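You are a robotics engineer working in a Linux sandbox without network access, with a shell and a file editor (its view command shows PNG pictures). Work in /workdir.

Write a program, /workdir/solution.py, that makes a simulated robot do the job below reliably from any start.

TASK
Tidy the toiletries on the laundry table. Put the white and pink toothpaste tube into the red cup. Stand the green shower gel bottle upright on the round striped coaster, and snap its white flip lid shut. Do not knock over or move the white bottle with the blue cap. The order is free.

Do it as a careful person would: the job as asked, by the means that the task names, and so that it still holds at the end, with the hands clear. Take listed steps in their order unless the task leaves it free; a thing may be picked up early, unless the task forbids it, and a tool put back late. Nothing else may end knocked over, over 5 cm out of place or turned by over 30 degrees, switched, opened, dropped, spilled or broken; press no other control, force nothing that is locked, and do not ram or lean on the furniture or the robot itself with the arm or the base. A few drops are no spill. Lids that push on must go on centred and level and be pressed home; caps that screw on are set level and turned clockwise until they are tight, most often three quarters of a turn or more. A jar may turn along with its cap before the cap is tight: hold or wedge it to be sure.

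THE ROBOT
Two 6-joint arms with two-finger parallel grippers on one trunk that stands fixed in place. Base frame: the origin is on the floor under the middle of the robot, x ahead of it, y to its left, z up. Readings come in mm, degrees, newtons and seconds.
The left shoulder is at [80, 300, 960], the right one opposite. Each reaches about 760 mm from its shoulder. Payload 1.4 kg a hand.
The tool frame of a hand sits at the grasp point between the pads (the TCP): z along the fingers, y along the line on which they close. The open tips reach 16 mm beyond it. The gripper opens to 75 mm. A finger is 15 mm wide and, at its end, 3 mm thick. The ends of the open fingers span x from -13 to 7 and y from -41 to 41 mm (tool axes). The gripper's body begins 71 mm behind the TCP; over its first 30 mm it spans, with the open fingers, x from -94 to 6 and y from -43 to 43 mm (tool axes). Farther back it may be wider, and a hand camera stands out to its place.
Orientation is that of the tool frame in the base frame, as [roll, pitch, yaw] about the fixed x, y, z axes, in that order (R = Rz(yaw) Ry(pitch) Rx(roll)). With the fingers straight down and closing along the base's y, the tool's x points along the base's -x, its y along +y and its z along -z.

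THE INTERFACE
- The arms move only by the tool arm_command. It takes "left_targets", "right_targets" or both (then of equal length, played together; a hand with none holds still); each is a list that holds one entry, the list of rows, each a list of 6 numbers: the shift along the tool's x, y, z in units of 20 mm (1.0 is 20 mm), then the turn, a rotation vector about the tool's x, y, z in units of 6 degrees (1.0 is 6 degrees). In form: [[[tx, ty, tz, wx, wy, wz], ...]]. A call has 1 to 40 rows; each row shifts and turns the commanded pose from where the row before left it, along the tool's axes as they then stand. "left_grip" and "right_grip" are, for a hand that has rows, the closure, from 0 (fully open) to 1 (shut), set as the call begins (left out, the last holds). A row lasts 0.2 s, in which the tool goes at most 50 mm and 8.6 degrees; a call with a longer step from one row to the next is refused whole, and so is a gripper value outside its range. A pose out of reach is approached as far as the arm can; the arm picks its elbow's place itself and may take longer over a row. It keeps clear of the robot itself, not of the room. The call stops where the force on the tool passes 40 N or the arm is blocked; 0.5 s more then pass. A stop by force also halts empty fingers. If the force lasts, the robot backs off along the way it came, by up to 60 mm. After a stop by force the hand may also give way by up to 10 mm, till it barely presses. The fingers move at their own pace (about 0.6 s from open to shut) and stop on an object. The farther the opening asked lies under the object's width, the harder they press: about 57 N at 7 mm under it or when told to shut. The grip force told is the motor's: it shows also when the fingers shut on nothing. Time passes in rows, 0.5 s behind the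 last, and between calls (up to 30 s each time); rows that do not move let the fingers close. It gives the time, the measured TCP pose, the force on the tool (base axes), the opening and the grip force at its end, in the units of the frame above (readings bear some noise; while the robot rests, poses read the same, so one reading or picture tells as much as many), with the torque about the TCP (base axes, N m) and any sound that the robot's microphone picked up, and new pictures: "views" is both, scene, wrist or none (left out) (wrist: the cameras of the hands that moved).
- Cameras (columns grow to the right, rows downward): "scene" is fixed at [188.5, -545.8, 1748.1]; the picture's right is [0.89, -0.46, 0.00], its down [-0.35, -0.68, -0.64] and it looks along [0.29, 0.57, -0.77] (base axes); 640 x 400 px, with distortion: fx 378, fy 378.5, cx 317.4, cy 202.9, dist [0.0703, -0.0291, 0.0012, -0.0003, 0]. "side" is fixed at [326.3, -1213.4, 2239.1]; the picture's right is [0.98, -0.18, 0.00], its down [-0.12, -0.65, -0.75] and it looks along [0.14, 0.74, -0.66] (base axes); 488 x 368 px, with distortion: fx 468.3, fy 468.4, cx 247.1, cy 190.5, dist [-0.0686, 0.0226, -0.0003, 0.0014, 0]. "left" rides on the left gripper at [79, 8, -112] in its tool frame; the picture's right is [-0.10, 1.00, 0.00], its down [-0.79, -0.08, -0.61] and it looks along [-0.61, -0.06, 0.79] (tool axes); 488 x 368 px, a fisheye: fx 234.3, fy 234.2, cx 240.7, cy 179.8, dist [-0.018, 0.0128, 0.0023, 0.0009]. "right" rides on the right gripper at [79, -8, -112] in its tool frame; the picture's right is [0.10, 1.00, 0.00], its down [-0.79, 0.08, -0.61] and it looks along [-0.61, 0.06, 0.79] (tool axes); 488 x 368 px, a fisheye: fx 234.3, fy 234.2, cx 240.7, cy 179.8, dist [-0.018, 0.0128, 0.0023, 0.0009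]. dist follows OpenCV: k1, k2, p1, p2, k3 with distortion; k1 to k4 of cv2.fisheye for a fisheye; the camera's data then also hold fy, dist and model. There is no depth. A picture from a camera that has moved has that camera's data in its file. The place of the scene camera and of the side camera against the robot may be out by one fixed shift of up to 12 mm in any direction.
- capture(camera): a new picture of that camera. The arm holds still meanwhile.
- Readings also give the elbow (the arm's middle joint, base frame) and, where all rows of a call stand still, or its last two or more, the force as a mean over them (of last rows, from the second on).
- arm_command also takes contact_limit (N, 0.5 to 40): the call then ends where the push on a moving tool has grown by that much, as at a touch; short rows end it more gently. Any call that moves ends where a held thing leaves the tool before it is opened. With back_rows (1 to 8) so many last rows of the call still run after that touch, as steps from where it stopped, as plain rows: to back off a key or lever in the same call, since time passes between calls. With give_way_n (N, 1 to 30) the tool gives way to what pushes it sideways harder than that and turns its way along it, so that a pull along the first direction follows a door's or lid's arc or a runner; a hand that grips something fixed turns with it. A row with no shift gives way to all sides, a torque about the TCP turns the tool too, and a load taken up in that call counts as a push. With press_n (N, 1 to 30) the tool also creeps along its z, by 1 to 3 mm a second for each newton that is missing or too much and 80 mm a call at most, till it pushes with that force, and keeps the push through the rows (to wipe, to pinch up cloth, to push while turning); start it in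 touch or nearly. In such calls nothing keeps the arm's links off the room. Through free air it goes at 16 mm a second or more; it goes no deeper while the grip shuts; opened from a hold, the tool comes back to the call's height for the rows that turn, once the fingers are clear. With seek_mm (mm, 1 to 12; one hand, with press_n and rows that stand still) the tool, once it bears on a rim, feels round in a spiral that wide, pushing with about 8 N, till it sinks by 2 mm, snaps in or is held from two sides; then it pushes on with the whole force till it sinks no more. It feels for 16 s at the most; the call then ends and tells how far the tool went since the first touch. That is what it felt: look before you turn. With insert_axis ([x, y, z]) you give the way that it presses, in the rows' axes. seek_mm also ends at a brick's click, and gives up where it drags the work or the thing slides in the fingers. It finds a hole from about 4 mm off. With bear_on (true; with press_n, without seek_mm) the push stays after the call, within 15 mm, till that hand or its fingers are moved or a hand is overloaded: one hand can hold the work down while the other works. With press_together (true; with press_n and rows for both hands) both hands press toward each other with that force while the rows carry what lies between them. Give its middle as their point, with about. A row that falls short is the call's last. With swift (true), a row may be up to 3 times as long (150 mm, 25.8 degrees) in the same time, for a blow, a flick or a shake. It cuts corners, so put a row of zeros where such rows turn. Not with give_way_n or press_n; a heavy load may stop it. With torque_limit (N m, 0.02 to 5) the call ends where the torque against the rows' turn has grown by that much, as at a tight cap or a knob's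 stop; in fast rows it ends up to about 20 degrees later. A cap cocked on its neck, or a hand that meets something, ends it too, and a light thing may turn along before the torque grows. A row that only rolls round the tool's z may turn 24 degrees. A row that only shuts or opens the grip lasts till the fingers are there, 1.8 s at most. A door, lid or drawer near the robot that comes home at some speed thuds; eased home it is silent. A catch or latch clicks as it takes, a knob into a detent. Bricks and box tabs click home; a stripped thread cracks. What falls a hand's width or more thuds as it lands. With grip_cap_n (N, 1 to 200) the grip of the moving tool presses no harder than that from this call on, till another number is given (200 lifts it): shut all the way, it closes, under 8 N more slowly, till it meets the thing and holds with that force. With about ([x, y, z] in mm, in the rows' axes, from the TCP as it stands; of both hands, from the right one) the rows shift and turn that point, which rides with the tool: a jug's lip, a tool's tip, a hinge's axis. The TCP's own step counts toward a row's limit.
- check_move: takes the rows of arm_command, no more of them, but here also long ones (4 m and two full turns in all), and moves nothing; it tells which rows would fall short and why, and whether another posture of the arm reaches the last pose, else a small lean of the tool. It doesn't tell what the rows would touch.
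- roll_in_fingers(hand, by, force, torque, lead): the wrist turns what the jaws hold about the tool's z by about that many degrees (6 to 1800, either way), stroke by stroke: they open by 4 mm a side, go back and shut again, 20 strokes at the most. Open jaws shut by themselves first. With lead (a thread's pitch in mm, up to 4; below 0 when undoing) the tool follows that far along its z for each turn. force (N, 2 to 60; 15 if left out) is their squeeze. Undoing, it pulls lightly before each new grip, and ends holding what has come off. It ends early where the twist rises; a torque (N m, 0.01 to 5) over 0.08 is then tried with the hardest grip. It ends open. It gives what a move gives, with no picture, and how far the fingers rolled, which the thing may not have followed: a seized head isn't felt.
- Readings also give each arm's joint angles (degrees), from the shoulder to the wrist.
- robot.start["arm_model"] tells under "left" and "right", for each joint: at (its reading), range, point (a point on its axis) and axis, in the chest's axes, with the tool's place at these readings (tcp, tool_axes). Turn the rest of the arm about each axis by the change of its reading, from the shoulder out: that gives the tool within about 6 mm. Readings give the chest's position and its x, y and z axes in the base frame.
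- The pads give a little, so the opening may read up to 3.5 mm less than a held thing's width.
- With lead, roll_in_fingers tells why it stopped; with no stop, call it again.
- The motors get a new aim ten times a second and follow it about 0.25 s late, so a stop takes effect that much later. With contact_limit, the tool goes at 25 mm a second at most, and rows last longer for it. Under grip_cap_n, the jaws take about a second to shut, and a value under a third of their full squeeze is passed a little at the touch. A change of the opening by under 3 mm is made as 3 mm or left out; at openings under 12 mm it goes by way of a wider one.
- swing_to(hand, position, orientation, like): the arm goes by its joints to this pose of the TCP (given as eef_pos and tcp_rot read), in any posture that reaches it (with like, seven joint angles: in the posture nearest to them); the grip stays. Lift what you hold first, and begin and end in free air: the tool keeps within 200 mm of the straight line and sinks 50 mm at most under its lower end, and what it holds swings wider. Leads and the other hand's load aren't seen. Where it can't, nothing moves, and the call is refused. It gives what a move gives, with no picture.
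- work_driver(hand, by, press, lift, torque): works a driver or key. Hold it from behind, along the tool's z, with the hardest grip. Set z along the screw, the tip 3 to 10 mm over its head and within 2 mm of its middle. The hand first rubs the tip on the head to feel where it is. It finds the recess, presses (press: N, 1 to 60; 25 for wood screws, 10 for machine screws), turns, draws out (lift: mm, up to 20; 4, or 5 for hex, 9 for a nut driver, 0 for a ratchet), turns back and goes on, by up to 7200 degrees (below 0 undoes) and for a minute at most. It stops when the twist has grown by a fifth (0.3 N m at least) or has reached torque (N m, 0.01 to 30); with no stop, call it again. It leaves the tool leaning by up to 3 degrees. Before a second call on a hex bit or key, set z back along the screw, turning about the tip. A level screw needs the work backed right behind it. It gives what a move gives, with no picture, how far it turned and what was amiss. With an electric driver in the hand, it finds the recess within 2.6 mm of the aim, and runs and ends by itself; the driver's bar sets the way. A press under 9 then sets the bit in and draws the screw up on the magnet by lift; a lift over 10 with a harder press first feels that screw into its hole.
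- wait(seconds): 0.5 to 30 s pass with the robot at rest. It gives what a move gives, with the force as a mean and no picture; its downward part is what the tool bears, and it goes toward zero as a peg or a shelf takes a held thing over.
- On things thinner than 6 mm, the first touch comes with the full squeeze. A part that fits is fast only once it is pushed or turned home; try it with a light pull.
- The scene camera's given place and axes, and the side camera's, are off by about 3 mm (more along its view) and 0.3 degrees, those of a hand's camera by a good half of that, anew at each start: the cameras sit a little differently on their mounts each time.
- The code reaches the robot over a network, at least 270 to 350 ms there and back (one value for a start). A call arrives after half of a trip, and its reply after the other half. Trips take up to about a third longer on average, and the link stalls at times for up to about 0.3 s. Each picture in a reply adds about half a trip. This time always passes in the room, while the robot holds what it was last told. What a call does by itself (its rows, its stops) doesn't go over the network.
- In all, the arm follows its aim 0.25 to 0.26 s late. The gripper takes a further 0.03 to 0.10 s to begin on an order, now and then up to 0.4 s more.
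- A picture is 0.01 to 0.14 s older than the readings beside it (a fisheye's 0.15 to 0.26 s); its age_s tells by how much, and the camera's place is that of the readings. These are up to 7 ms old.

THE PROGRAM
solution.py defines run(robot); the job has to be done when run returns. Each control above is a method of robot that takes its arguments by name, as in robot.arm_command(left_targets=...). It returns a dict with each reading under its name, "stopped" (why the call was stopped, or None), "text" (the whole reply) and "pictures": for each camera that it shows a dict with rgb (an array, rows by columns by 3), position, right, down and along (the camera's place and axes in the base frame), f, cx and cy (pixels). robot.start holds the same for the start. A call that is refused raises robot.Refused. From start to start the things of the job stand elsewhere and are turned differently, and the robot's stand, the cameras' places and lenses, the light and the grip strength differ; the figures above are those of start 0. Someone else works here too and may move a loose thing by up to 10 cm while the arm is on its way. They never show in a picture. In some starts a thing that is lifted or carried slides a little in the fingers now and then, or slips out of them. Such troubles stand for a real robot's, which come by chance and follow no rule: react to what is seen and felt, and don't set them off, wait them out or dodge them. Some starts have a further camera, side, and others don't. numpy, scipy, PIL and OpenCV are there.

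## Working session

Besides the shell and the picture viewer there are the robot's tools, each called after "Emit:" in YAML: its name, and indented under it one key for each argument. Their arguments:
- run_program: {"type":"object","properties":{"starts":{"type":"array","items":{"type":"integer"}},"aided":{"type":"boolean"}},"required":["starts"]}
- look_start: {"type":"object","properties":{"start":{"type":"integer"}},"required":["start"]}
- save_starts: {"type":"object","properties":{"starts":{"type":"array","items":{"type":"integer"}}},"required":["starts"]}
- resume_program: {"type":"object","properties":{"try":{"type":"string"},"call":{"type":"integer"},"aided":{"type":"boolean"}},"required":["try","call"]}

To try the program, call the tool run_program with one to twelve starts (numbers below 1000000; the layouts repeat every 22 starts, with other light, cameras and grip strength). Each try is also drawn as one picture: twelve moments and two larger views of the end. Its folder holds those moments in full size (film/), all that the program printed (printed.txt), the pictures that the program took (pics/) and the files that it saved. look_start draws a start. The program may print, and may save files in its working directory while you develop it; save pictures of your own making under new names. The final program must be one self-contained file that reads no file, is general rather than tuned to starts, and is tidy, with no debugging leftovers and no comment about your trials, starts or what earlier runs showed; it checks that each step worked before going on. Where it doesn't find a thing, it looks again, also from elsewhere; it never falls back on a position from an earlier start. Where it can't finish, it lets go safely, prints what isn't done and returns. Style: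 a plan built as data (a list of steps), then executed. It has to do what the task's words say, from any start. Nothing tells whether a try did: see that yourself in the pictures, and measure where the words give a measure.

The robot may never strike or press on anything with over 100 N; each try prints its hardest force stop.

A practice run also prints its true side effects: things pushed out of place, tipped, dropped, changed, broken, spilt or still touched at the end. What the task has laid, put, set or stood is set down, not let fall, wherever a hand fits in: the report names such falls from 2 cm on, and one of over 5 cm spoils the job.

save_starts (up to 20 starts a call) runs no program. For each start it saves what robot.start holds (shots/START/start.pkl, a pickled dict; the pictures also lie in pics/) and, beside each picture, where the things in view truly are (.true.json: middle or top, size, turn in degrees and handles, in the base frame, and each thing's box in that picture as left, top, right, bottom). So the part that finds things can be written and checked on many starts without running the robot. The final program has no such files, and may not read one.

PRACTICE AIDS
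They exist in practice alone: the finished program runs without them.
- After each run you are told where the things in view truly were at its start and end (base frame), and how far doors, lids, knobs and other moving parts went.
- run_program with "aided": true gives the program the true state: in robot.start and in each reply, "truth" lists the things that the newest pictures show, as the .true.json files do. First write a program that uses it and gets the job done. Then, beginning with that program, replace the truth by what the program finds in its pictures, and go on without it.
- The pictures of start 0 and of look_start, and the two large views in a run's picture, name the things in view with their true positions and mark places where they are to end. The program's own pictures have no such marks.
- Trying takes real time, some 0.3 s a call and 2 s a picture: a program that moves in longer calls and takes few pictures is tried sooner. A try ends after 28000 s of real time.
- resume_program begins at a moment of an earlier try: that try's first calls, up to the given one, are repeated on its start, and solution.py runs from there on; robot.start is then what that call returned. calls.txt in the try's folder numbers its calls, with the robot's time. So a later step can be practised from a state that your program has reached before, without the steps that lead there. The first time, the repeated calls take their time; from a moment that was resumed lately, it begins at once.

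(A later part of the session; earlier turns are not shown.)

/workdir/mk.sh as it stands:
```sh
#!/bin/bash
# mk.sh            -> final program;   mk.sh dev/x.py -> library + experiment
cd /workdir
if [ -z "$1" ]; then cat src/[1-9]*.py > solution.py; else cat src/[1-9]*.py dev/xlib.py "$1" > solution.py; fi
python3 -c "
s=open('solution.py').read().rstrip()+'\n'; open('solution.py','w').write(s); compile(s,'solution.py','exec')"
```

```bash
cd /workdir && cat src/6_ways.py src/7_choices.py src/8_work.py src/9_plan.py
```

```text
# ---------------------------------------------------------------- finding a way

class Room:
    """Tells how clear a pose is and finds ways between poses."""

    def __init__(self, world):
        self.world, self.random = world, np.random.default_rng(1)
        self.first_places = {}
        self.note_table()

    def note_table(self):
        """Takes the corners of the table's part in use from where the things were first seen."""
        self.first_places = {thing: thing.place for thing in self.world.known} | self.first_places
        places = np.array([*self.first_places.values()]).reshape(-1, 3)
        self.low, self.high = places.min(0, initial=1000), places.max(0, initial=-1000)

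    def furniture(self, points):
        """Distances to the table and to the zones beside, behind and above the work."""
        x, y, z = np.moveaxis(points, -1, 0)
        left, right = max(420, self.high[1] + 130), min(-385, self.low[1] - 115)
        return [z - TABLE + 5, left - y, 890 - x,
                np.maximum.reduce([y - right, 340 - x, z - 1180]),
                np.maximum.reduce([left - 100 - y, 240 - x, 1285 - z]),
                np.maximum(690 - x, 1285 - z)]

    def clearance(self, arm, tools, opening, load=None, ignore=(), now=False):
        """For poses of the tool: how far the arm and its load (thing, grip) keep from all else.

        The other arm counts where it is now, or else where it will be, at home.
        """
        middles, radii = arm.balls(tools, opening)
        if load is not None:
            thing, grip = load
            skin = apply(grip, thing.skin()) @ np.swapaxes(tools[..., :3, :3], -1, -2) + tools[..., None, :3, 3]
            middles, radii = np.concatenate([middles, skin], -2), np.r_[radii, np.zeros(skin.shape[-2])]
            ignore = (*ignore, thing)
        gaps = self.furniture(middles)
        gaps += [thing.distance(middles) for thing in self.world.known if thing not in ignore]
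        other = next(other for other in self.world.arms.values() if other is not arm)
        centres, sizes = other.balls(other.pose if now else other.home, FULLY_OPEN)
        gaps.append((cdist(middles.reshape(-1, 3), centres) - sizes - 10).min(1).reshape(gaps[0].shape))
        return (np.min(gaps, 0) - radii).min(-1)

    def stopovers(self, arm, start, goal):
        """Poses that a way from start to goal might pass through."""
        ends, count = np.array([start, goal]), 60
        near = [shifted(backed(ends, back), up * UP) for back in (0, 60) for up in (0, 40, 110)][1:]
        part = self.random.uniform(0, 1, count)
        line = between(start, goal, 5, 2)
        some = line[(part * len(line)).astype(int)]
        places = some[:, :3, 3] + self.random.uniform([-130, -130, 0], [60, 130, 1], (count, 3)) \
            + np.outer(self.random.uniform(0, 1, count) ** 2, [0, 0, 230])
        heading = bearing(places - arm.base) + self.random.uniform(-35, 35, count)
        if arm.held is None:
            axes = pointing(heading, self.random.uniform(10, 70, count))
        else:
            now = bearing(some[:, :3, 1]) - 90
            axes = np.array([turn("z", angle) for angle in heading - now]) @ some[:, :3, :3]
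        poses = np.concatenate([*near, pose(places, axes)])
        return poses[np.linalg.norm((poses[:, :3, 3] - arm.base)[:, :2], axis=1) > 170]

    def way(self, arm, goal, opening):
        """Poses that lead the tool to the goal, as clear of everything as can be had."""
        start, load = arm.pose, arm.held and (arm.held, arm.grip)
        ends = np.array([start, goal])
        end_gaps, end_leeway = self.clearance(arm, ends, opening, load, now=True), arm.leeway(ends, arm.lift)

        def passable(poses, margin):
            away = effort(poses[:, None], ends)
            return ((self.clearance(arm, poses, opening, load, now=True) > (end_gaps - 2 + 0.2 * away).min(1, initial=margin))
                    & (arm.leeway(poses, arm.lift) > (end_leeway - 0.5 + 0.03 * away).min(1, initial=3)))

        for margin in (28, 28, 18, 10):
            nodes = self.stopovers(arm, start, goal)
            nodes = np.concatenate([ends, nodes[passable(nodes, margin)]])
            height = np.maximum(nodes[:, 2, 3] - ends[:, 2, 3].min(), 0) * (load is not None)
            cost = effort(nodes[:, None], nodes) * (1 + np.add.outer(height, height) / 150) + 30
            checked = set()
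            while True:
                total, before = dijkstra(cost, indices=1, return_predecessors=True)
                if total[0] > 1e5:
                    break
                path = [0]
                while path[-1] != 1:
                    path.append(before[path[-1]])
                for a, b in set(zip(path, path[1:])) - checked:
                    checked.add((a, b))
                    if not passable(between(nodes[a], nodes[b], 12, 4), margin).all():
                        cost[a, b] = cost[b, a] = 1e6
                        break
                else:
                    return list(nodes[path[1:]])
        raise Trouble(f"no clear way for the {arm.side} arm")


# ---------------------------------------------------------------- where to grip, where to let go

Aims = namedtuple("Aims", "final entry cost")           # poses of a thing; it comes in by entry
Carry = namedtuple("Carry", "cost arm grasp")
Release = namedtuple("Release", "cost final entry")     # poses of the tool
STAND_OFF = 65.0                                        # the hand comes and goes straight this far
HOVER = 25.0
FOLDED = 20                                             # a lid open no wider can be pressed from above
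LID_FRONT = np.array([0, -12, 187.5])                   # where the fingers meet the folded lid
YAWS = pose(axes=[turn("z", yaw) for yaw in range(0, 360, 10)])
NEAR = 14.0                                             # a pose this near needs no new look


def aims_at(arm, place, options):
    """Aims for a thing, turned any way, at or under this place.

    An option is (lean, shift, depth, rise, price): leaning and shifted toward the arm, to spare
    its reach, the foot ends depth under the place and comes in from rise over it.
    """
    ahead, final, entry, cost = pose(place, turn("z", bearing(place - arm.base))), [], [], []
    for lean, shift, depth, rise, price in options:
        T = ahead @ pose([-shift, 0, 0], turn("y", -lean)) @ YAWS
        final.append(backed(T, depth))
        entry.append(backed(T, -rise))
        cost.append(np.full(len(T), float(price)))
    return Aims(*map(np.concatenate, (final, entry, cost)))


def on_coaster(room, arm):
    return aims_at(arm, room.world.things["coaster"].place + COASTER_TOP * UP,
                   [(0, 0, 0, HOVER, 0), (0, 9, 0, HOVER, 15), (4, 9, 0, HOVER, 30)])


def in_cup(room, arm):
    return aims_at(arm, room.world.things["cup"].place + CUP_RIM * UP,
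                   [(0, 0, 81, 18, 0), (8, 5, 81, 20, 4), (15, 10, 80, 23, 10),
                    (22, 12, 71, 25, 22), (30, 12, 60, 28, 45)])


def free_spots(room, thing):
    """Places on the table that are well clear of the other things."""
    x, y = grid(np.arange(room.low[0], room.high[0], 35), np.arange(room.low[1], room.high[1], 35))
    spots = np.stack([x, y, TABLE + 0 * x], -1)
    gaps = [other.distance(spots + 5 * UP) for other in room.world.known if other is not thing]
    return spots[np.min(gaps, 0) > 70]


def on_table(room, arm):
    spots = free_spots(room, arm.held)
    spots = spots[np.linalg.norm(spots - arm.held.place, axis=1).argsort()[:40]]
    aims = [aims_at(arm, spot, [(0, 0, 0, HOVER, 0), (4, 0, 0, HOVER, 20)]) for spot in spots]
    return Aims(*map(np.concatenate, zip(*aims)))


def grasps(thing):
    """Poses of the tool in which its fingers can shut on the thing, and what speaks against each."""
    heights, deeper = ((158,), 8) if thing.name == "bottle" else ((112, 124), 0)
    heading, dip, height = grid(np.arange(0, 360, 10.0), np.arange(0, 65, 7.5), heights)
    tools = backed(pose(apply(thing.pose, np.outer(height, UP)), pointing(heading, dip)), -deeper)
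    askew = np.degrees(np.arccos(np.clip(abs(tools[:, :3, 1] @ thing.pose[:3, 1]), 0, 1)))
    if thing.name == "bottle":
        return tools, 12 * ramp(askew, 35, 10) + abs(dip - 25) / 5
    cost = askew / 2 + abs(dip - 25) / 5 + (height - 112) / 4
    return tools[askew < 36], cost[askew < 36]


def tightness(leeway, gap):
    """What speaks against poses that leave little leeway or clearance."""
    return np.where((leeway > 2) & (gap > 6), 25 * ramp(leeway, 18, 0) ** 2 + 40 * ramp(gap, 35, 5) ** 2, np.inf)


def detour(start, poses):
    """What speaks against going to these poses rather than staying at the start."""
    way = effort(start, poses)
    return way / 25 + 5 * ramp(way, NEAR, 2 * NEAR)


def best_release(room, arm, thing, grip, aims, start, limit=np.inf):
    """The best way to bring the thing, so held, to one of the aims, or None."""
    final, entry = aims.final @ inverse(grip), aims.entry @ inverse(grip)
    leeway = np.minimum.reduce([arm.leeway(final), arm.leeway(entry, thing.kind["weight"]),
                                arm.leeway(backed(final, STAND_OFF))])
    cost = aims.cost + detour(start, entry)
    k = np.flatnonzero(cost + tightness(leeway, np.inf) < limit)
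    k = k[np.argsort((cost + tightness(leeway, np.inf))[k])[:25]]
    if not len(k):
        return None
    ways = np.array([final[k], entry[k], backed(final[k], STAND_OFF)])
    gap = np.minimum(room.clearance(arm, ways, 60, ignore=[thing]).min(0),
                     room.clearance(arm, shifted(entry[k], 30 * UP), 0, (thing, grip)))
    cost = cost[k] + tightness(leeway[k], gap)
    best = k[cost.argmin()]
    return Release(cost.min(), final[best], entry[best]) if cost.min() < limit else None


def best_carry(room, thing, goal):
    """The best arm and grasp with which to bring the thing to its goal, or None."""
    best = Carry(np.inf, None, None)
    tools, own_cost = grasps(thing)
    for arm in room.world.arms.values():
        ways = np.array([tools, backed(tools, STAND_OFF), shifted(tools, HOVER * UP)])
        leeway = np.minimum(arm.leeway(ways).min(0), arm.leeway(ways[2], thing.kind["weight"]))
        k = np.flatnonzero(leeway > 2)
        if not len(k):
            continue
        gap = room.clearance(arm, ways[:, k], FULLY_OPEN, ignore=[thing]).min(0)
        cost = own_cost[k] + tightness(leeway[k], gap) + detour(arm.pose, ways[1, k])
        aims = goal(room, arm)
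        for grasp, so_far in zip(tools[k[cost.argsort()]], np.sort(cost)):
            if so_far >= best.cost:
                break
            grip = inverse(grasp) @ thing.pose
            release = best_release(room, arm, thing, grip, aims, grasp, best.cost - so_far)
            if release:
                best = Carry(so_far + release.cost, arm, grasp)
    return best if best.arm else None


def lid_arc(bottle, axes, angles):
    """Poses of the tool whose fingertips lie on the outside of the lid at these angles."""
    tips = apply(bottle.pose, [HINGE + turn("x", -angle) @ [0, -29, 7.4] for angle in angles])
    return pose(tips[:, None] - axes @ FINGERTIP, axes)


def best_fold(room, bottle):
    """The best arm, and pose behind the open lid, from which to fold it down; or None."""
    found = []
    for arm in room.world.arms.values():
        aside, dip = grid(np.arange(-60, 61, 10.0), np.arange(15, 61, 5.0))
        low, high = lid_arc(bottle, pointing(bearing(bottle.place - arm.base) + aside, dip), [0, bottle.lid])
        start = shifted(high, 35 * bottle.pose[:3, :3] @ turn("x", -bottle.lid) @ UP)
        ways = np.array([low, high, start, shifted(high, 25 * UP)])
        cost = (tightness(arm.leeway(ways).min(0), room.clearance(arm, ways, 0, ignore=[bottle]).min(0))
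                + abs(dip - 30) / 5 + detour(arm.pose, start))
        found.append((cost.min(), arm, start[cost.argmin()]))
    cost, arm, start = min(found, key=lambda option: option[0])
    return (arm, start) if cost < np.inf else None


def best_press(room, bottle):
    """The arm, and the pose of touch, that can press hardest on the lid's front rim; or None.

    The shut fingers lie flat on the lid. The wrist is strongest with the hand turned far aside.
    """
    found = []
    for arm in room.world.arms.values():
        heading = bearing(bottle.place - arm.base) + np.arange(-65, 66, 2.5)
        from_hinge = -np.cos((heading - bearing(bottle.pose[:3, 1])) * RAD)
        axes = pointing(heading, 1 + 4 * from_hinge)
        touch = pose(apply(bottle.pose, LID_FRONT) - axes @ FINGER_FLANK, axes)
        ways = np.array([touch, shifted(touch, HOVER * UP)])
        leeway = np.minimum(arm.leeway(ways).min(0), arm.leeway(touch, -30) + 2)
        gap = room.clearance(arm, ways, 0, ignore=[bottle]).min(0)
        strength = MOST_WIND_UP / abs(levers(arm.side, touch, FINGER_FLANK) / STIFFNESS).max(-1)
        cost = tightness(leeway, gap) / 5 - strength + 2 * from_hinge + detour(arm.pose, ways[1]) / 5
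        found.append((cost.min(), arm, touch[cost.argmin()]))
    cost, arm, touch = min(found, key=lambda option: option[0])
    return (arm, touch) if cost < np.inf else None


# ---------------------------------------------------------------- doing the work

class Worker:
    def __init__(self, robot):
        self.world = World(robot)
        self.room = Room(self.world)
        self.arms = list(self.world.arms.values())
        self.bottle, self.tube = self.world.things["bottle"], self.world.things["tube"]
        self.lid_clicked = False

    def travel(self, arm, goal, opening=None):
        way = self.room.way(arm, goal, arm.opening if opening is None else opening)
        arm.move(way, opening=opening, stride=25 if arm.held is None else 16)

    def park(self, arm):
        if effort(arm.pose, arm.home) > 40:
            self.travel(arm, arm.home)

    def approach(self, choose, opening=None):
        """Goes to the pose that choose names and looks from there, until the choice stays the same."""
        for visit in range(8):
            arm, ready, choice = choose()
            if visit and effort(arm.pose, ready) < NEAR:
                arm.settle(ready)
                return arm, choice
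            for other in self.arms:
                if other is not arm:
                    self.park(other)
            self.travel(arm, ready, opening)
            self.world.look(arm)
        raise Trouble("the things don't keep still")

    # ------------------------------------------------------------ looking

    def all_found(self):
        return all(thing.pose is not None for thing in self.world.things.values())

    def survey(self):
        if not self.world.known:
            self.world.look()
            self.room.note_table()
        for arm in self.arms:
            self.park(arm)
        self.world.look(*self.arms)
        self.room.note_table()

    # ------------------------------------------------------------ the lid

    def fold_lid(self):
        def choose():
            fold = best_fold(self.room, self.bottle)
            if fold is None:
                raise Trouble("no arm reaches the lid")
            return *fold, fold[1][None, :3, :3]

        arm, axes = self.approach(choose, opening=0)
        if self.bottle.lid > FOLDED:
            arc = lid_arc(self.bottle, axes, np.arange(self.bottle.lid, 9, -10))[:, 0]
            arm.move(arc, stride=6)
            arm.settle(arc[-1], within=3)
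            arm.move([shifted(arc[-1], HOVER * UP)], stride=10)
            self.world.look(arm)

    def press_lid(self):
        def choose():
            press = best_press(self.room, self.bottle)
            if press is None:
                raise Trouble("no arm reaches the lid")
            return press[0], shifted(press[1], HOVER * UP), press[1]

        arm, touch = self.approach(choose, opening=0)
        arm.move([shifted(touch, 8 * UP)], stride=8)
        arm.settle(shifted(touch, 8 * UP))
        arm.move([touch], stride=4)
        clicks = arm.clicks
        for force in np.arange(3, 42, 2.5):
            stopped = arm.send([touch], lift=-force, still=2)
            off = arm.pose[:3, 3] - touch[:3, 3]
            if stopped or arm.clicks > clicks or np.hypot(*off[:2]) > 10 or off[2] < -12 - force * 0.6:
                break
        arm.move([touch], lift=0)
        arm.move([shifted(touch, HOVER * UP)], stride=10)
        self.lid_clicked = arm.clicks > clicks
        if self.lid_clicked:
            self.bottle.lid = 0
        self.world.look(arm)

    # ------------------------------------------------------------ carrying

    def take_up(self, thing, goal):
        def choose():
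            carry = best_carry(self.room, thing, goal)
            if carry is None:
                raise Trouble(f"no arm can carry the {thing.name} there")
            return carry.arm, backed(carry.grasp, STAND_OFF), carry.grasp

        arm, grasp = self.approach(choose, opening=FULLY_OPEN)
        arm.move([backed(grasp, 25)], stride=12)
        arm.settle(backed(grasp, 25), within=3)
        arm.move([grasp], stride=8)
        arm.settle(grasp)
        arm.fingers(0, grip_cap_n=thing.kind["squeeze"])
        if arm.opening < 2:
            raise Trouble(f"the fingers missed the {thing.name}")
        arm.held, arm.grip = thing, inverse(arm.pose) @ thing.pose
        raised = shifted(arm.pose, HOVER * UP)
        arm.move([raised], lift=thing.kind["weight"], stride=6)
        self.world.look(arm)
        return arm

    def set_down(self, arm, goal):
        thing = arm.held

        def choose():
            release = best_release(self.room, arm, thing, arm.grip, goal(self.room, arm), arm.pose)
            if release is None:
                raise Trouble(f"the {thing.name} can't be put there as it is held")
            return arm, release.entry, release

        _, release = self.approach(choose)
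        almost = shifted(release.final, 8 * UP)
        arm.move([almost], stride=8)
        arm.settle(almost, within=3)
        arm.move([shifted(release.final, -2 * UP)], lift=0, stride=4, still=2)
        thing.pose = arm.pose @ arm.grip
        arm.move([], trim=np.zeros(6))
        arm.fingers(min(arm.opening + 40, FULLY_OPEN))
        arm.held = None
        self.world.forget(thing, HELD)
        arm.move([backed(shifted(arm.pose, 4 * UP), STAND_OFF)], stride=10)
        self.world.look(arm)

    def carry(self, thing, goal):
        self.set_down(self.take_up(thing, goal), goal)

    def recover(self):
        """After trouble: sets down what the hands hold, clears them and looks anew."""
        for arm in self.arms:
            if arm.held and arm.opening < 2:
                arm.held = None
            if arm.held:
                self.world.look(arm)
                self.set_down(arm, on_table)
            arm.send([], lift=0)
        self.survey()

    def bottle_on_coaster(self):
        foot = apply(inverse(self.world.things["coaster"].pose), self.bottle.place)
        return self.bottle.lean < 6 and np.hypot(*foot[:2]) < 20

    def tube_in_cup(self):
        foot = apply(inverse(self.world.things["cup"].pose), self.tube.place)
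        return self.tube.lean < 45 and np.hypot(*foot[:2]) < 35 and foot[2] < 50


# ---------------------------------------------------------------- the plan

Step = namedtuple("Step", "goal do done")

PLAN = [
    Step("find the things", Worker.survey, lambda w: w.all_found()),
    Step("fold the flip lid down", Worker.fold_lid, lambda w: w.lid_clicked or w.bottle.lid <= FOLDED),
    Step("snap the flip lid shut", Worker.press_lid, lambda w: w.lid_clicked),
    Step("stand the gel bottle on the coaster", lambda w: w.carry(w.bottle, on_coaster), Worker.bottle_on_coaster),
    Step("put the toothpaste tube into the cup", lambda w: w.carry(w.tube, in_cup), Worker.tube_in_cup),
]


def run(robot):
    worker = Worker(robot)
    for step in PLAN:
        for attempt in range(3):
            if step.done(worker):
                break
            try:
                step.do(worker)
            except Trouble as trouble:
                print(f"{step.goal}: {trouble}")
                worker.recover()
    worker.survey()
    for step in PLAN:
        print("done:" if step.done(worker) else "NOT done:", step.goal)
```

```bash
cd /workdir && cat dev/log.py dev/xlib.py lg.sh ev.sh last.sh
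```

```text
# ---- development logging (not part of the final program)
import pickle, copy, sys, time
_log=open('log.txt','w',buffering=1)
def L(*a): print(*a,file=_log)
_looks=[]
class _Spy:
    def __init__(s,r): s.r=r; s.start=r.start; s.n=0; s.truth=tr(r.start); s.pics={}; s.t=0
    def capture(s,**k):
        o=s.r.capture(**k); s.n+=1; s.truth.update(tr(o)); s.fresh.update(tr(o)); s.pics[k['camera']]=s.n; return o
    def arm_command(s,**k):
        o=s.r.arm_command(**k); s.n+=1; s.t=o['t']; return o
    def __getattr__(s,n): return getattr(s.r,n)
def snapshot(w):
    d=dict(doubt=w.doubt.copy(),cams={c.name:c.pose.copy() for c in w.cameras})
    d['things']={n:{k:copy.deepcopy(v) for k,v in vars(t).items() if k!='kind'} for n,t in w.things.items()}
    d['arms']={n:{k:(v.name if isinstance(v,Thing) else copy.deepcopy(v)) for k,v in vars(a).items() if k not in('robot','reply')} for n,a in w.arms.items()}
    return d
def errs(w,T):
    o=''
    for n,t in w.things.items():
        if t.pose is None: o+=' | %s LOST'%n[:3]; continue
        o+=' | %s%s'%(n[:3],'' if t.seen else '?')
        if NAMES[n] in T:
            q=T[NAMES[n]]; e=apply(t.pose,{'bottle':87.5,'tube':82.3,'cup':44.7,'coaster':4,'cleaner':103}[n]*UP)-q['centre']
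            o+=' %.0f %.0f %.0f'%tuple(e+0.01)
            if n in('bottle','tube'): o+=' l%.0f/%s'%(t.lean,q['tilt'])
        else: o+=' @%.0f %.0f %.0f l%.0f'%(*t.place,t.lean)
    return o+' | lid %s/%s'%(w.things['bottle'].lid,T.get('shower gel bottle flip lid',{}).get('now'))
_look=World.look
def look(w,*arms,**k):
    r=w.robot; r.pics={}; r.fresh={}; before=snapshot(w); t0=time.process_time()
    out=_look(w,*arms,**k)
    _looks.append(dict(before=before,arms=[a.side for a in arms],pics=r.pics,truth=r.fresh)); pickle.dump(_looks,open('looks.pkl','wb'))
    L('LOOK%d #%d %s %.1fs'%(len(_looks)-1,r.n,''.join(a.side[0] for a in arms),time.process_time()-t0)+errs(w,r.fresh))
    return out
World.look=look
_send=Arm.send
def send(a,way,**k):
    st=_send(a,way,**k); e=difference(a.pose,way[-1]) if len(way) else np.zeros(6)
    L('   %s#%d t%.0f %s n%d'%(a.side[0],a.robot.n,a.robot.t,sys._getframe(2 if sys._getframe(1).f_code.co_name=='move' else 1).f_code.co_name,len(way)),a.pose[:3,3].round().astype(int),'e',e[:3].round(),'%.1f'%(np.linalg.norm(e[3:])/RAD),'lift %.0f'%a.lift,'Fz',a.reply[a.side+'_wrist_force'][2],'op',a.opening,a.reply[a.side+'_grasp_force'],state(a.reply,'BT' if a.held is None else a.held.name[0].upper()) if a.held or 'lid' in sys._getframe(1).f_code.co_name else '',brief(a.reply))
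    return st
Arm.send=send
_run=run
def run(robot): _run(_Spy(robot))

np.set_printoptions(precision=1,suppress=True,linewidth=200)
NAMES={'bottle':'shower gel bottle','tube':'toothpaste tube','cup':'glazed cup','coaster':'beaded coaster','cleaner':'cream cleaner'}
def tr(reply): return {t['name']:t for t in reply.get('truth',[])}
def brief(r): return ' / '.join(l for l in r['text'].split('\n') if not l.startswith(('right_','left_','chest','t:','left joints','right joints')))
def say(tag,arm,goal=None):
    r=arm.reply; e=difference(arm.pose,arm.pose if goal is None else goal)
    print(tag,arm.side[0],'t',r['t'],'at',arm.pose[:3,3],'err',e[:3],e[3:]/RAD,'F',arm.force,'op',arm.opening,r[arm.side+'_grasp_force'],brief(r))
def seed(w,reply):
    T=tr(reply)
    for n,t in w.things.items():
        if NAMES[n] in T:
            t.pose=pose(list(T[NAMES[n]]['centre'][:2])+[900],turn('z',T[NAMES[n]]['yaw'])); w.forget(t,spread(.5,.5,.5,.3,.3,1))
def state(reply,which='B'):
    T=tr(reply); o=''
    for k,n in (('B','shower gel bottle'),('T','toothpaste tube'),('C','glazed cup')):
        if n in T and k in which: o+=' %s%s y%d tilt %s'%(k,[int(v) for v in T[n]['centre']],T[n]['yaw'],T[n]['tilt'])
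    if 'shower gel bottle flip lid' in T: o+=' lid %s'%T['shower gel bottle flip lid']['now']
    return o
def report(w,*arms):
    for a in arms: print('   offs',a.offsets/RAD,'rest',a.rest[:3],a.rest[3:]/RAD,'true-read',a.pose[:3,3]-a.reading[:3,3],[(t.name[:3],)+tuple(int(x) for x in w.views[a].match(t,w.known)) for t in w.known], 'lid',w.things['bottle'].lid)
def settle(arm,goal,n=2,**kw):
    for i in range(n):
        if apart(arm.pose,goal)[0]<1.2: break
        arm.send([goal],still=1,**kw)
#!/bin/bash
# lg.sh START [RUN]: the log of that start in the newest run
d=$(ls -d /workdir/runs/${2}*_start$1 | tail -1); echo "== $d"; cut -c1-${W:-200} $d/log.txt
#!/bin/bash
# ev.sh [RUN]: short digest of each try of a run
r=${1:-$(ls /workdir/runs | tail -1 | cut -c1-3)}
for d in $(ls -d /workdir/runs/${r}_*); do echo "== $d: click at $(grep click $d/log.txt | grep -o 'lift [-0-9.]*' | tr '\n' ' ')"; grep -E "stopped|reach" $d/log.txt | cut -c1-60,100-230; done
#!/bin/bash
# print the log of the newest run (or of runs matching $1)
for d in $(ls -d /workdir/runs/${1:-$(ls /workdir/runs | tail -1 | cut -c1-3)}*); do echo "== $d"; cut -c1-${W:-230} $d/printed.txt; done
```

```bash
cd /workdir && ./mk.sh dev/log.py
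```

```text
(no output)
```

Emit:
run_program:
  starts: [4,7,6,8]
  aided: true

```text
start 4: the program ran to its end; ended at 181 s after 113 calls; force stops 0; side effects: none; picture: runs/017_start4/film.png
truly, at the start (base frame, mm): toothpaste tube middle [590.0, -199.0, 982.0], turned -153.0 degrees; glazed cup middle [740.0, 97.0, 945.0], turned 96.0 degrees; shower gel bottle middle [526.0, 185.0, 988.0], turned -93.0 degrees; beaded coaster middle [726.0, 223.0, 904.0], turned 94.0 degrees; shower gel bottle flip lid middle [542.0, 184.0, 1097.0], turned to 70.0 degrees (shut 0.0, open 150.0); cream cleaner middle [913.0, 312.0, 1003.0], turned -23.0 degrees; spray bottle middle [600.0, -440.0, 1035.0], turned -90.0 degrees; laundry table left drawer middle [666.0, 332.0, 798.0], slid to 0.0 (shut 0.0, open 270.0); laundry table right drawer middle [666.0, -173.0, 798.0], slid to 0.0 (shut 0.0, open 270.0); spray bottle trigger middle [600.0, -403.0, 1125.0], turned to -0.0 degrees (shut 0.0, open 20.0)
truly, at the end (base frame, mm): toothpaste tube middle [746.0, 103.0, 988.0], turned -153.0 degrees; glazed cup middle [740.0, 97.0, 945.0], turned 96.0 degrees; shower gel bottle middle [723.0, 224.0, 996.0], turned -126.0 degrees; beaded coaster middle [726.0, 223.0, 904.0], turned 94.0 degrees; shower gel bottle flip lid middle [723.0, 224.0, 1088.0], turned to -0.0 degrees (shut 0.0, open 150.0); cream cleaner middle [913.0, 312.0, 1003.0], turned -23.0 degrees; spray bottle trigger middle [600.0, -403.0, 1125.0], turned to -0.0 degrees (shut 0.0, open 20.0); spray bottle middle [600.0, -440.0, 1035.0], turned -90.0 degrees
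truly, parts that move: shower gel bottle flip lid turns from 0 (shut) to 150 (open) degrees: 70 at the start, -0 to 70 on the way, -0 at the end; laundry table left drawer slides from 0 (shut) to 270 (open) mm: 0 at the start, 0 to 0 on the way, 0 at the end; laundry table right drawer slides from 0 (shut) to 270 (open) mm: 0 at the start, 0 to 0 on the way, 0 at the end; spray bottle trigger turns from 0 (shut) to 20 (open) degrees: -0 at the start, -0 to -0 on the way, -0 at the end; cream cleaner flip lid turns from 0 (shut) to 150 (open) degrees: -0 at the start, -0 to -0 on the way, -0 at the end; iron heat dial turns from 0 (shut) to 270 (open) degrees: 0 at the start, 0 to 0 on the way, 0 at the end
done: find the things
done: fold the flip lid down
done: snap the flip lid shut
done: stand the gel bottle on the coaster
done: put the toothpaste tube into the cup

start 7: the program ran to its end; ended at 180 s after 116 calls; force stops 0; side effects: none; picture: runs/017_start7/film.png
truly, at the start (base frame, mm): toothpaste tube middle [480.0, -182.0, 982.0], turned 28.0 degrees; glazed cup middle [761.0, -111.0, 945.0], turned -70.0 degrees; shower gel bottle middle [493.0, -31.0, 988.0], turned -16.0 degrees; beaded coaster middle [572.0, 203.0, 904.0], turned -177.0 degrees; shower gel bottle flip lid middle [497.0, -15.0, 1097.0], turned to 70.0 degrees (shut 0.0, open 150.0); cream cleaner middle [777.0, 51.0, 1003.0], turned 32.0 degrees; laundry table right drawer middle [566.0, -423.0, 798.0], slid to 0.0 (shut 0.0, open 270.0); laundry table left drawer middle [566.0, 82.0, 798.0], slid to 0.0 (shut 0.0, open 270.0)
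truly, at the end (base frame, mm): toothpaste tube middle [761.0, -109.0, 987.0], turned 16.0 degrees; glazed cup middle [761.0, -111.0, 945.0], turned -70.0 degrees; shower gel bottle middle [571.0, 206.0, 996.0], turned 79.0 degrees; beaded coaster middle [572.0, 203.0, 904.0], turned -177.0 degrees; shower gel bottle flip lid middle [572.0, 206.0, 1088.0], turned to -0.0 degrees (shut 0.0, open 150.0); cream cleaner middle [777.0, 51.0, 1003.0], turned 32.0 degrees; fuse box main breaker middle [364.0, 400.0, 1381.0], turned to 28.0 degrees (shut -28.0, open 28.0); fuse box lights breaker middle [390.0, 405.0, 1379.0], turned to 28.0 degrees (shut -28.0, open 28.0); fuse box sockets breaker middle [408.0, 405.0, 1379.0], turned to 28.0 degrees (shut -28.0, open 28.0); fuse box cover middle [480.0, 384.0, 1357.0], turned to -0.0 degrees (shut 0.0, open 100.0); fuse box oven breaker middle [570.0, 405.0, 1379.0], turned to 28.0 degrees (shut -28.0, open 28.0); spray bottle trigger middle [500.0, -653.0, 1125.0], turned to -0.0 degrees (shut 0.0, open 20.0)
truly, parts that move: shower gel bottle flip lid turns from 0 (shut) to 150 (open) degrees: 70 at the start, -0 to 70 on the way, -0 at the end; laundry table right drawer slides from 0 (shut) to 270 (open) mm: 0 at the start, 0 to 0 on the way, 0 at the end; laundry table left drawer slides from 0 (shut) to 270 (open) mm: 0 at the start, 0 to 0 on the way, 0 at the end; fuse box main breaker turns from -28 (shut) to 28 (open) degrees: 28 at the start, 28 to 28 on the way, 28 at the end; fuse box cover turns from 0 (shut) to 100 (open) degrees: -0 at the start, -0 to -0 on the way, -0 at the end; fuse box lights breaker turns from -28 (shut) to 28 (open) degrees: 28 at the start, 28 to 28 on the way, 28 at the end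; fuse box sockets breaker turns from -28 (shut) to 28 (open) degrees: 28 at the start, 28 to 28 on the way, 28 at the end; fuse box oven breaker turns from -28 (shut) to 28 (open) degrees: 28 at the start, 28 to 28 on the way, 28 at the end
done: find the things
done: fold the flip lid down
done: snap the flip lid shut
done: stand the gel bottle on the coaster
done: put the toothpaste tube into the cup

start 6: the program ran to its end; ended at 188 s after 113 calls; force stops 0; side effects: none; picture: runs/017_start6/film.png
truly, at the start (base frame, mm): toothpaste tube middle [535.0, -263.0, 982.0], turned -77.0 degrees; glazed cup middle [689.0, -247.0, 945.0], turned 2.0 degrees; shower gel bottle middle [554.0, -3.0, 988.0], turned 119.0 degrees; beaded coaster middle [754.0, 161.0, 904.0], turned -171.0 degrees; shower gel bottle flip lid middle [540.0, -11.0, 1097.0], turned to 70.0 degrees (shut 0.0, open 150.0); cream cleaner middle [942.0, 77.0, 1003.0], turned 4.0 degrees; laundry table right drawer middle [566.0, -373.0, 798.0], slid to 0.0 (shut 0.0, open 270.0); laundry table left drawer middle [566.0, 132.0, 798.0], slid to 0.0 (shut 0.0, open 270.0); spray bottle middle [500.0, -640.0, 1035.0], turned -90.0 degrees; spray bottle trigger middle [500.0, -603.0, 1125.0], turned to -0.0 degrees (shut 0.0, open 20.0)
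truly, at the end (base frame, mm): toothpaste tube middle [690.0, -246.0, 987.0], turned -24.0 degrees; glazed cup middle [689.0, -247.0, 945.0], turned 2.0 degrees; shower gel bottle middle [750.0, 159.0, 996.0], turned 117.0 degrees; beaded coaster middle [754.0, 161.0, 904.0], turned -171.0 degrees; shower gel bottle flip lid middle [751.0, 159.0, 1088.0], turned to -0.0 degrees (shut 0.0, open 150.0); cream cleaner middle [942.0, 77.0, 1003.0], turned 4.0 degrees; fuse box main breaker middle [364.0, 450.0, 1381.0], turned to 28.0 degrees (shut -28.0, open 28.0); fuse box lights breaker middle [390.0, 455.0, 1379.0], turned to 28.0 degrees (shut -28.0, open 28.0); fuse box sockets breaker middle [408.0, 455.0, 1379.0], turned to 28.0 degrees (shut -28.0, open 28.0); fuse box cover middle [480.0, 434.0, 1357.0], turned to -0.0 degrees (shut 0.0, open 100.0); spray bottle trigger middle [500.0, -603.0, 1125.0], turned to -0.0 degrees (shut 0.0, open 20.0); spray bottle middle [500.0, -640.0, 1035.0], turned -90.0 degrees
truly, parts that move: shower gel bottle flip lid turns from 0 (shut) to 150 (open) degrees: 70 at the start, -0 to 70 on the way, -0 at the end; laundry table right drawer slides from 0 (shut) to 270 (open) mm: 0 at the start, 0 to 0 on the way, 0 at the end; laundry table left drawer slides from 0 (shut) to 270 (open) mm: 0 at the start, 0 to 0 on the way, 0 at the end; spray bottle trigger turns from 0 (shut) to 20 (open) degrees: -0 at the start, -0 to -0 on the way, -0 at the end; fuse box cover turns from 0 (shut) to 100 (open) degrees: -0 at the start, -0 to -0 on the way, -0 at the end; fuse box main breaker turns from -28 (shut) to 28 (open) degrees: 28 at the start, 28 to 28 on the way, 28 at the end; fuse box lights breaker turns from -28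 (shut) to 28 (open) degrees: 28 at the start, 28 to 28 on the way, 28 at the end; fuse box sockets breaker turns from -28 (shut) to 28 (open) degrees: 28 at the start, 28 to 28 on the way, 28 at the end
done: find the things
done: fold the flip lid down
done: snap the flip lid shut
done: stand the gel bottle on the coaster
done: put the toothpaste tube into the cup

start 8: the program ran to its end; ended at 161 s after 108 calls; force stops 0; side effects: none; picture: runs/017_start8/film.png
truly, at the start (base frame, mm): toothpaste tube middle [678.0, -21.0, 982.0], turned -162.0 degrees; glazed cup middle [681.0, 76.0, 945.0], turned 8.0 degrees; shower gel bottle middle [542.0, 308.0, 988.0], turned 85.0 degrees; beaded coaster middle [664.0, 255.0, 904.0], turned -117.0 degrees; shower gel bottle flip lid middle [526.0, 309.0, 1097.0], turned to 70.0 degrees (shut 0.0, open 150.0); cream cleaner middle [915.0, 176.0, 1003.0], turned -47.0 degrees; laundry table right drawer middle [566.0, -323.0, 798.0], slid to 0.0 (shut 0.0, open 270.0); laundry table left drawer middle [566.0, 182.0, 798.0], slid to 0.0 (shut 0.0, open 270.0); spray bottle middle [500.0, -590.0, 1035.0], turned -90.0 degrees
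truly, at the end (base frame, mm): toothpaste tube middle [679.0, 77.0, 987.0], turned 179.0 degrees; glazed cup middle [681.0, 76.0, 945.0], turned 8.0 degrees; shower gel bottle middle [664.0, 251.0, 996.0], turned 66.0 degrees; beaded coaster middle [664.0, 255.0, 904.0], turned -117.0 degrees; shower gel bottle flip lid middle [664.0, 251.0, 1088.0], turned to -0.0 degrees (shut 0.0, open 150.0); cream cleaner middle [915.0, 176.0, 1003.0], turned -47.0 degrees; fuse box main breaker middle [364.0, 500.0, 1381.0], turned to 28.0 degrees (shut -28.0, open 28.0); fuse box lights breaker middle [390.0, 505.0, 1379.0], turned to 28.0 degrees (shut -28.0, open 28.0); spray bottle trigger middle [500.0, -553.0, 1125.0], turned to -0.0 degrees (shut 0.0, open 20.0); fuse box sockets breaker middle [408.0, 505.0, 1379.0], turned to 28.0 degrees (shut -28.0, open 28.0); fuse box cover middle [480.0, 484.0, 1357.0], turned to -0.0 degrees (shut 0.0, open 100.0); spray bottle middle [500.0, -590.0, 1035.0], turned -90.0 degrees
truly, parts that move: shower gel bottle flip lid turns from 0 (shut) to 150 (open) degrees: 70 at the start, -0 to 70 on the way, -0 at the end; laundry table right drawer slides from 0 (shut) to 270 (open) mm: 0 at the start, 0 to 0 on the way, 0 at the end; laundry table left drawer slides from 0 (shut) to 270 (open) mm: 0 at the start, 0 to 0 on the way, 0 at the end; fuse box main breaker turns from -28 (shut) to 28 (open) degrees: 28 at the start, 28 to 28 on the way, 28 at the end; fuse box cover turns from 0 (shut) to 100 (open) degrees: -0 at the start, -0 to -0 on the way, -0 at the end; fuse box lights breaker turns from -28 (shut) to 28 (open) degrees: 28 at the start, 28 to 28 on the way, 28 at the end; spray bottle trigger turns from 0 (shut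) to 20 (open) degrees: -0 at the start, -0 to -0 on the way, -0 at the end; fuse box sockets breaker turns from -28 (shut) to 28 (open) degrees: 28 at the start, 28 to 28 on the way, 28 at the end
done: find the things
done: fold the flip lid down
done: snap the flip lid shut
done: stand the gel bottle on the coaster
done: put the toothpaste tube into the cup
```

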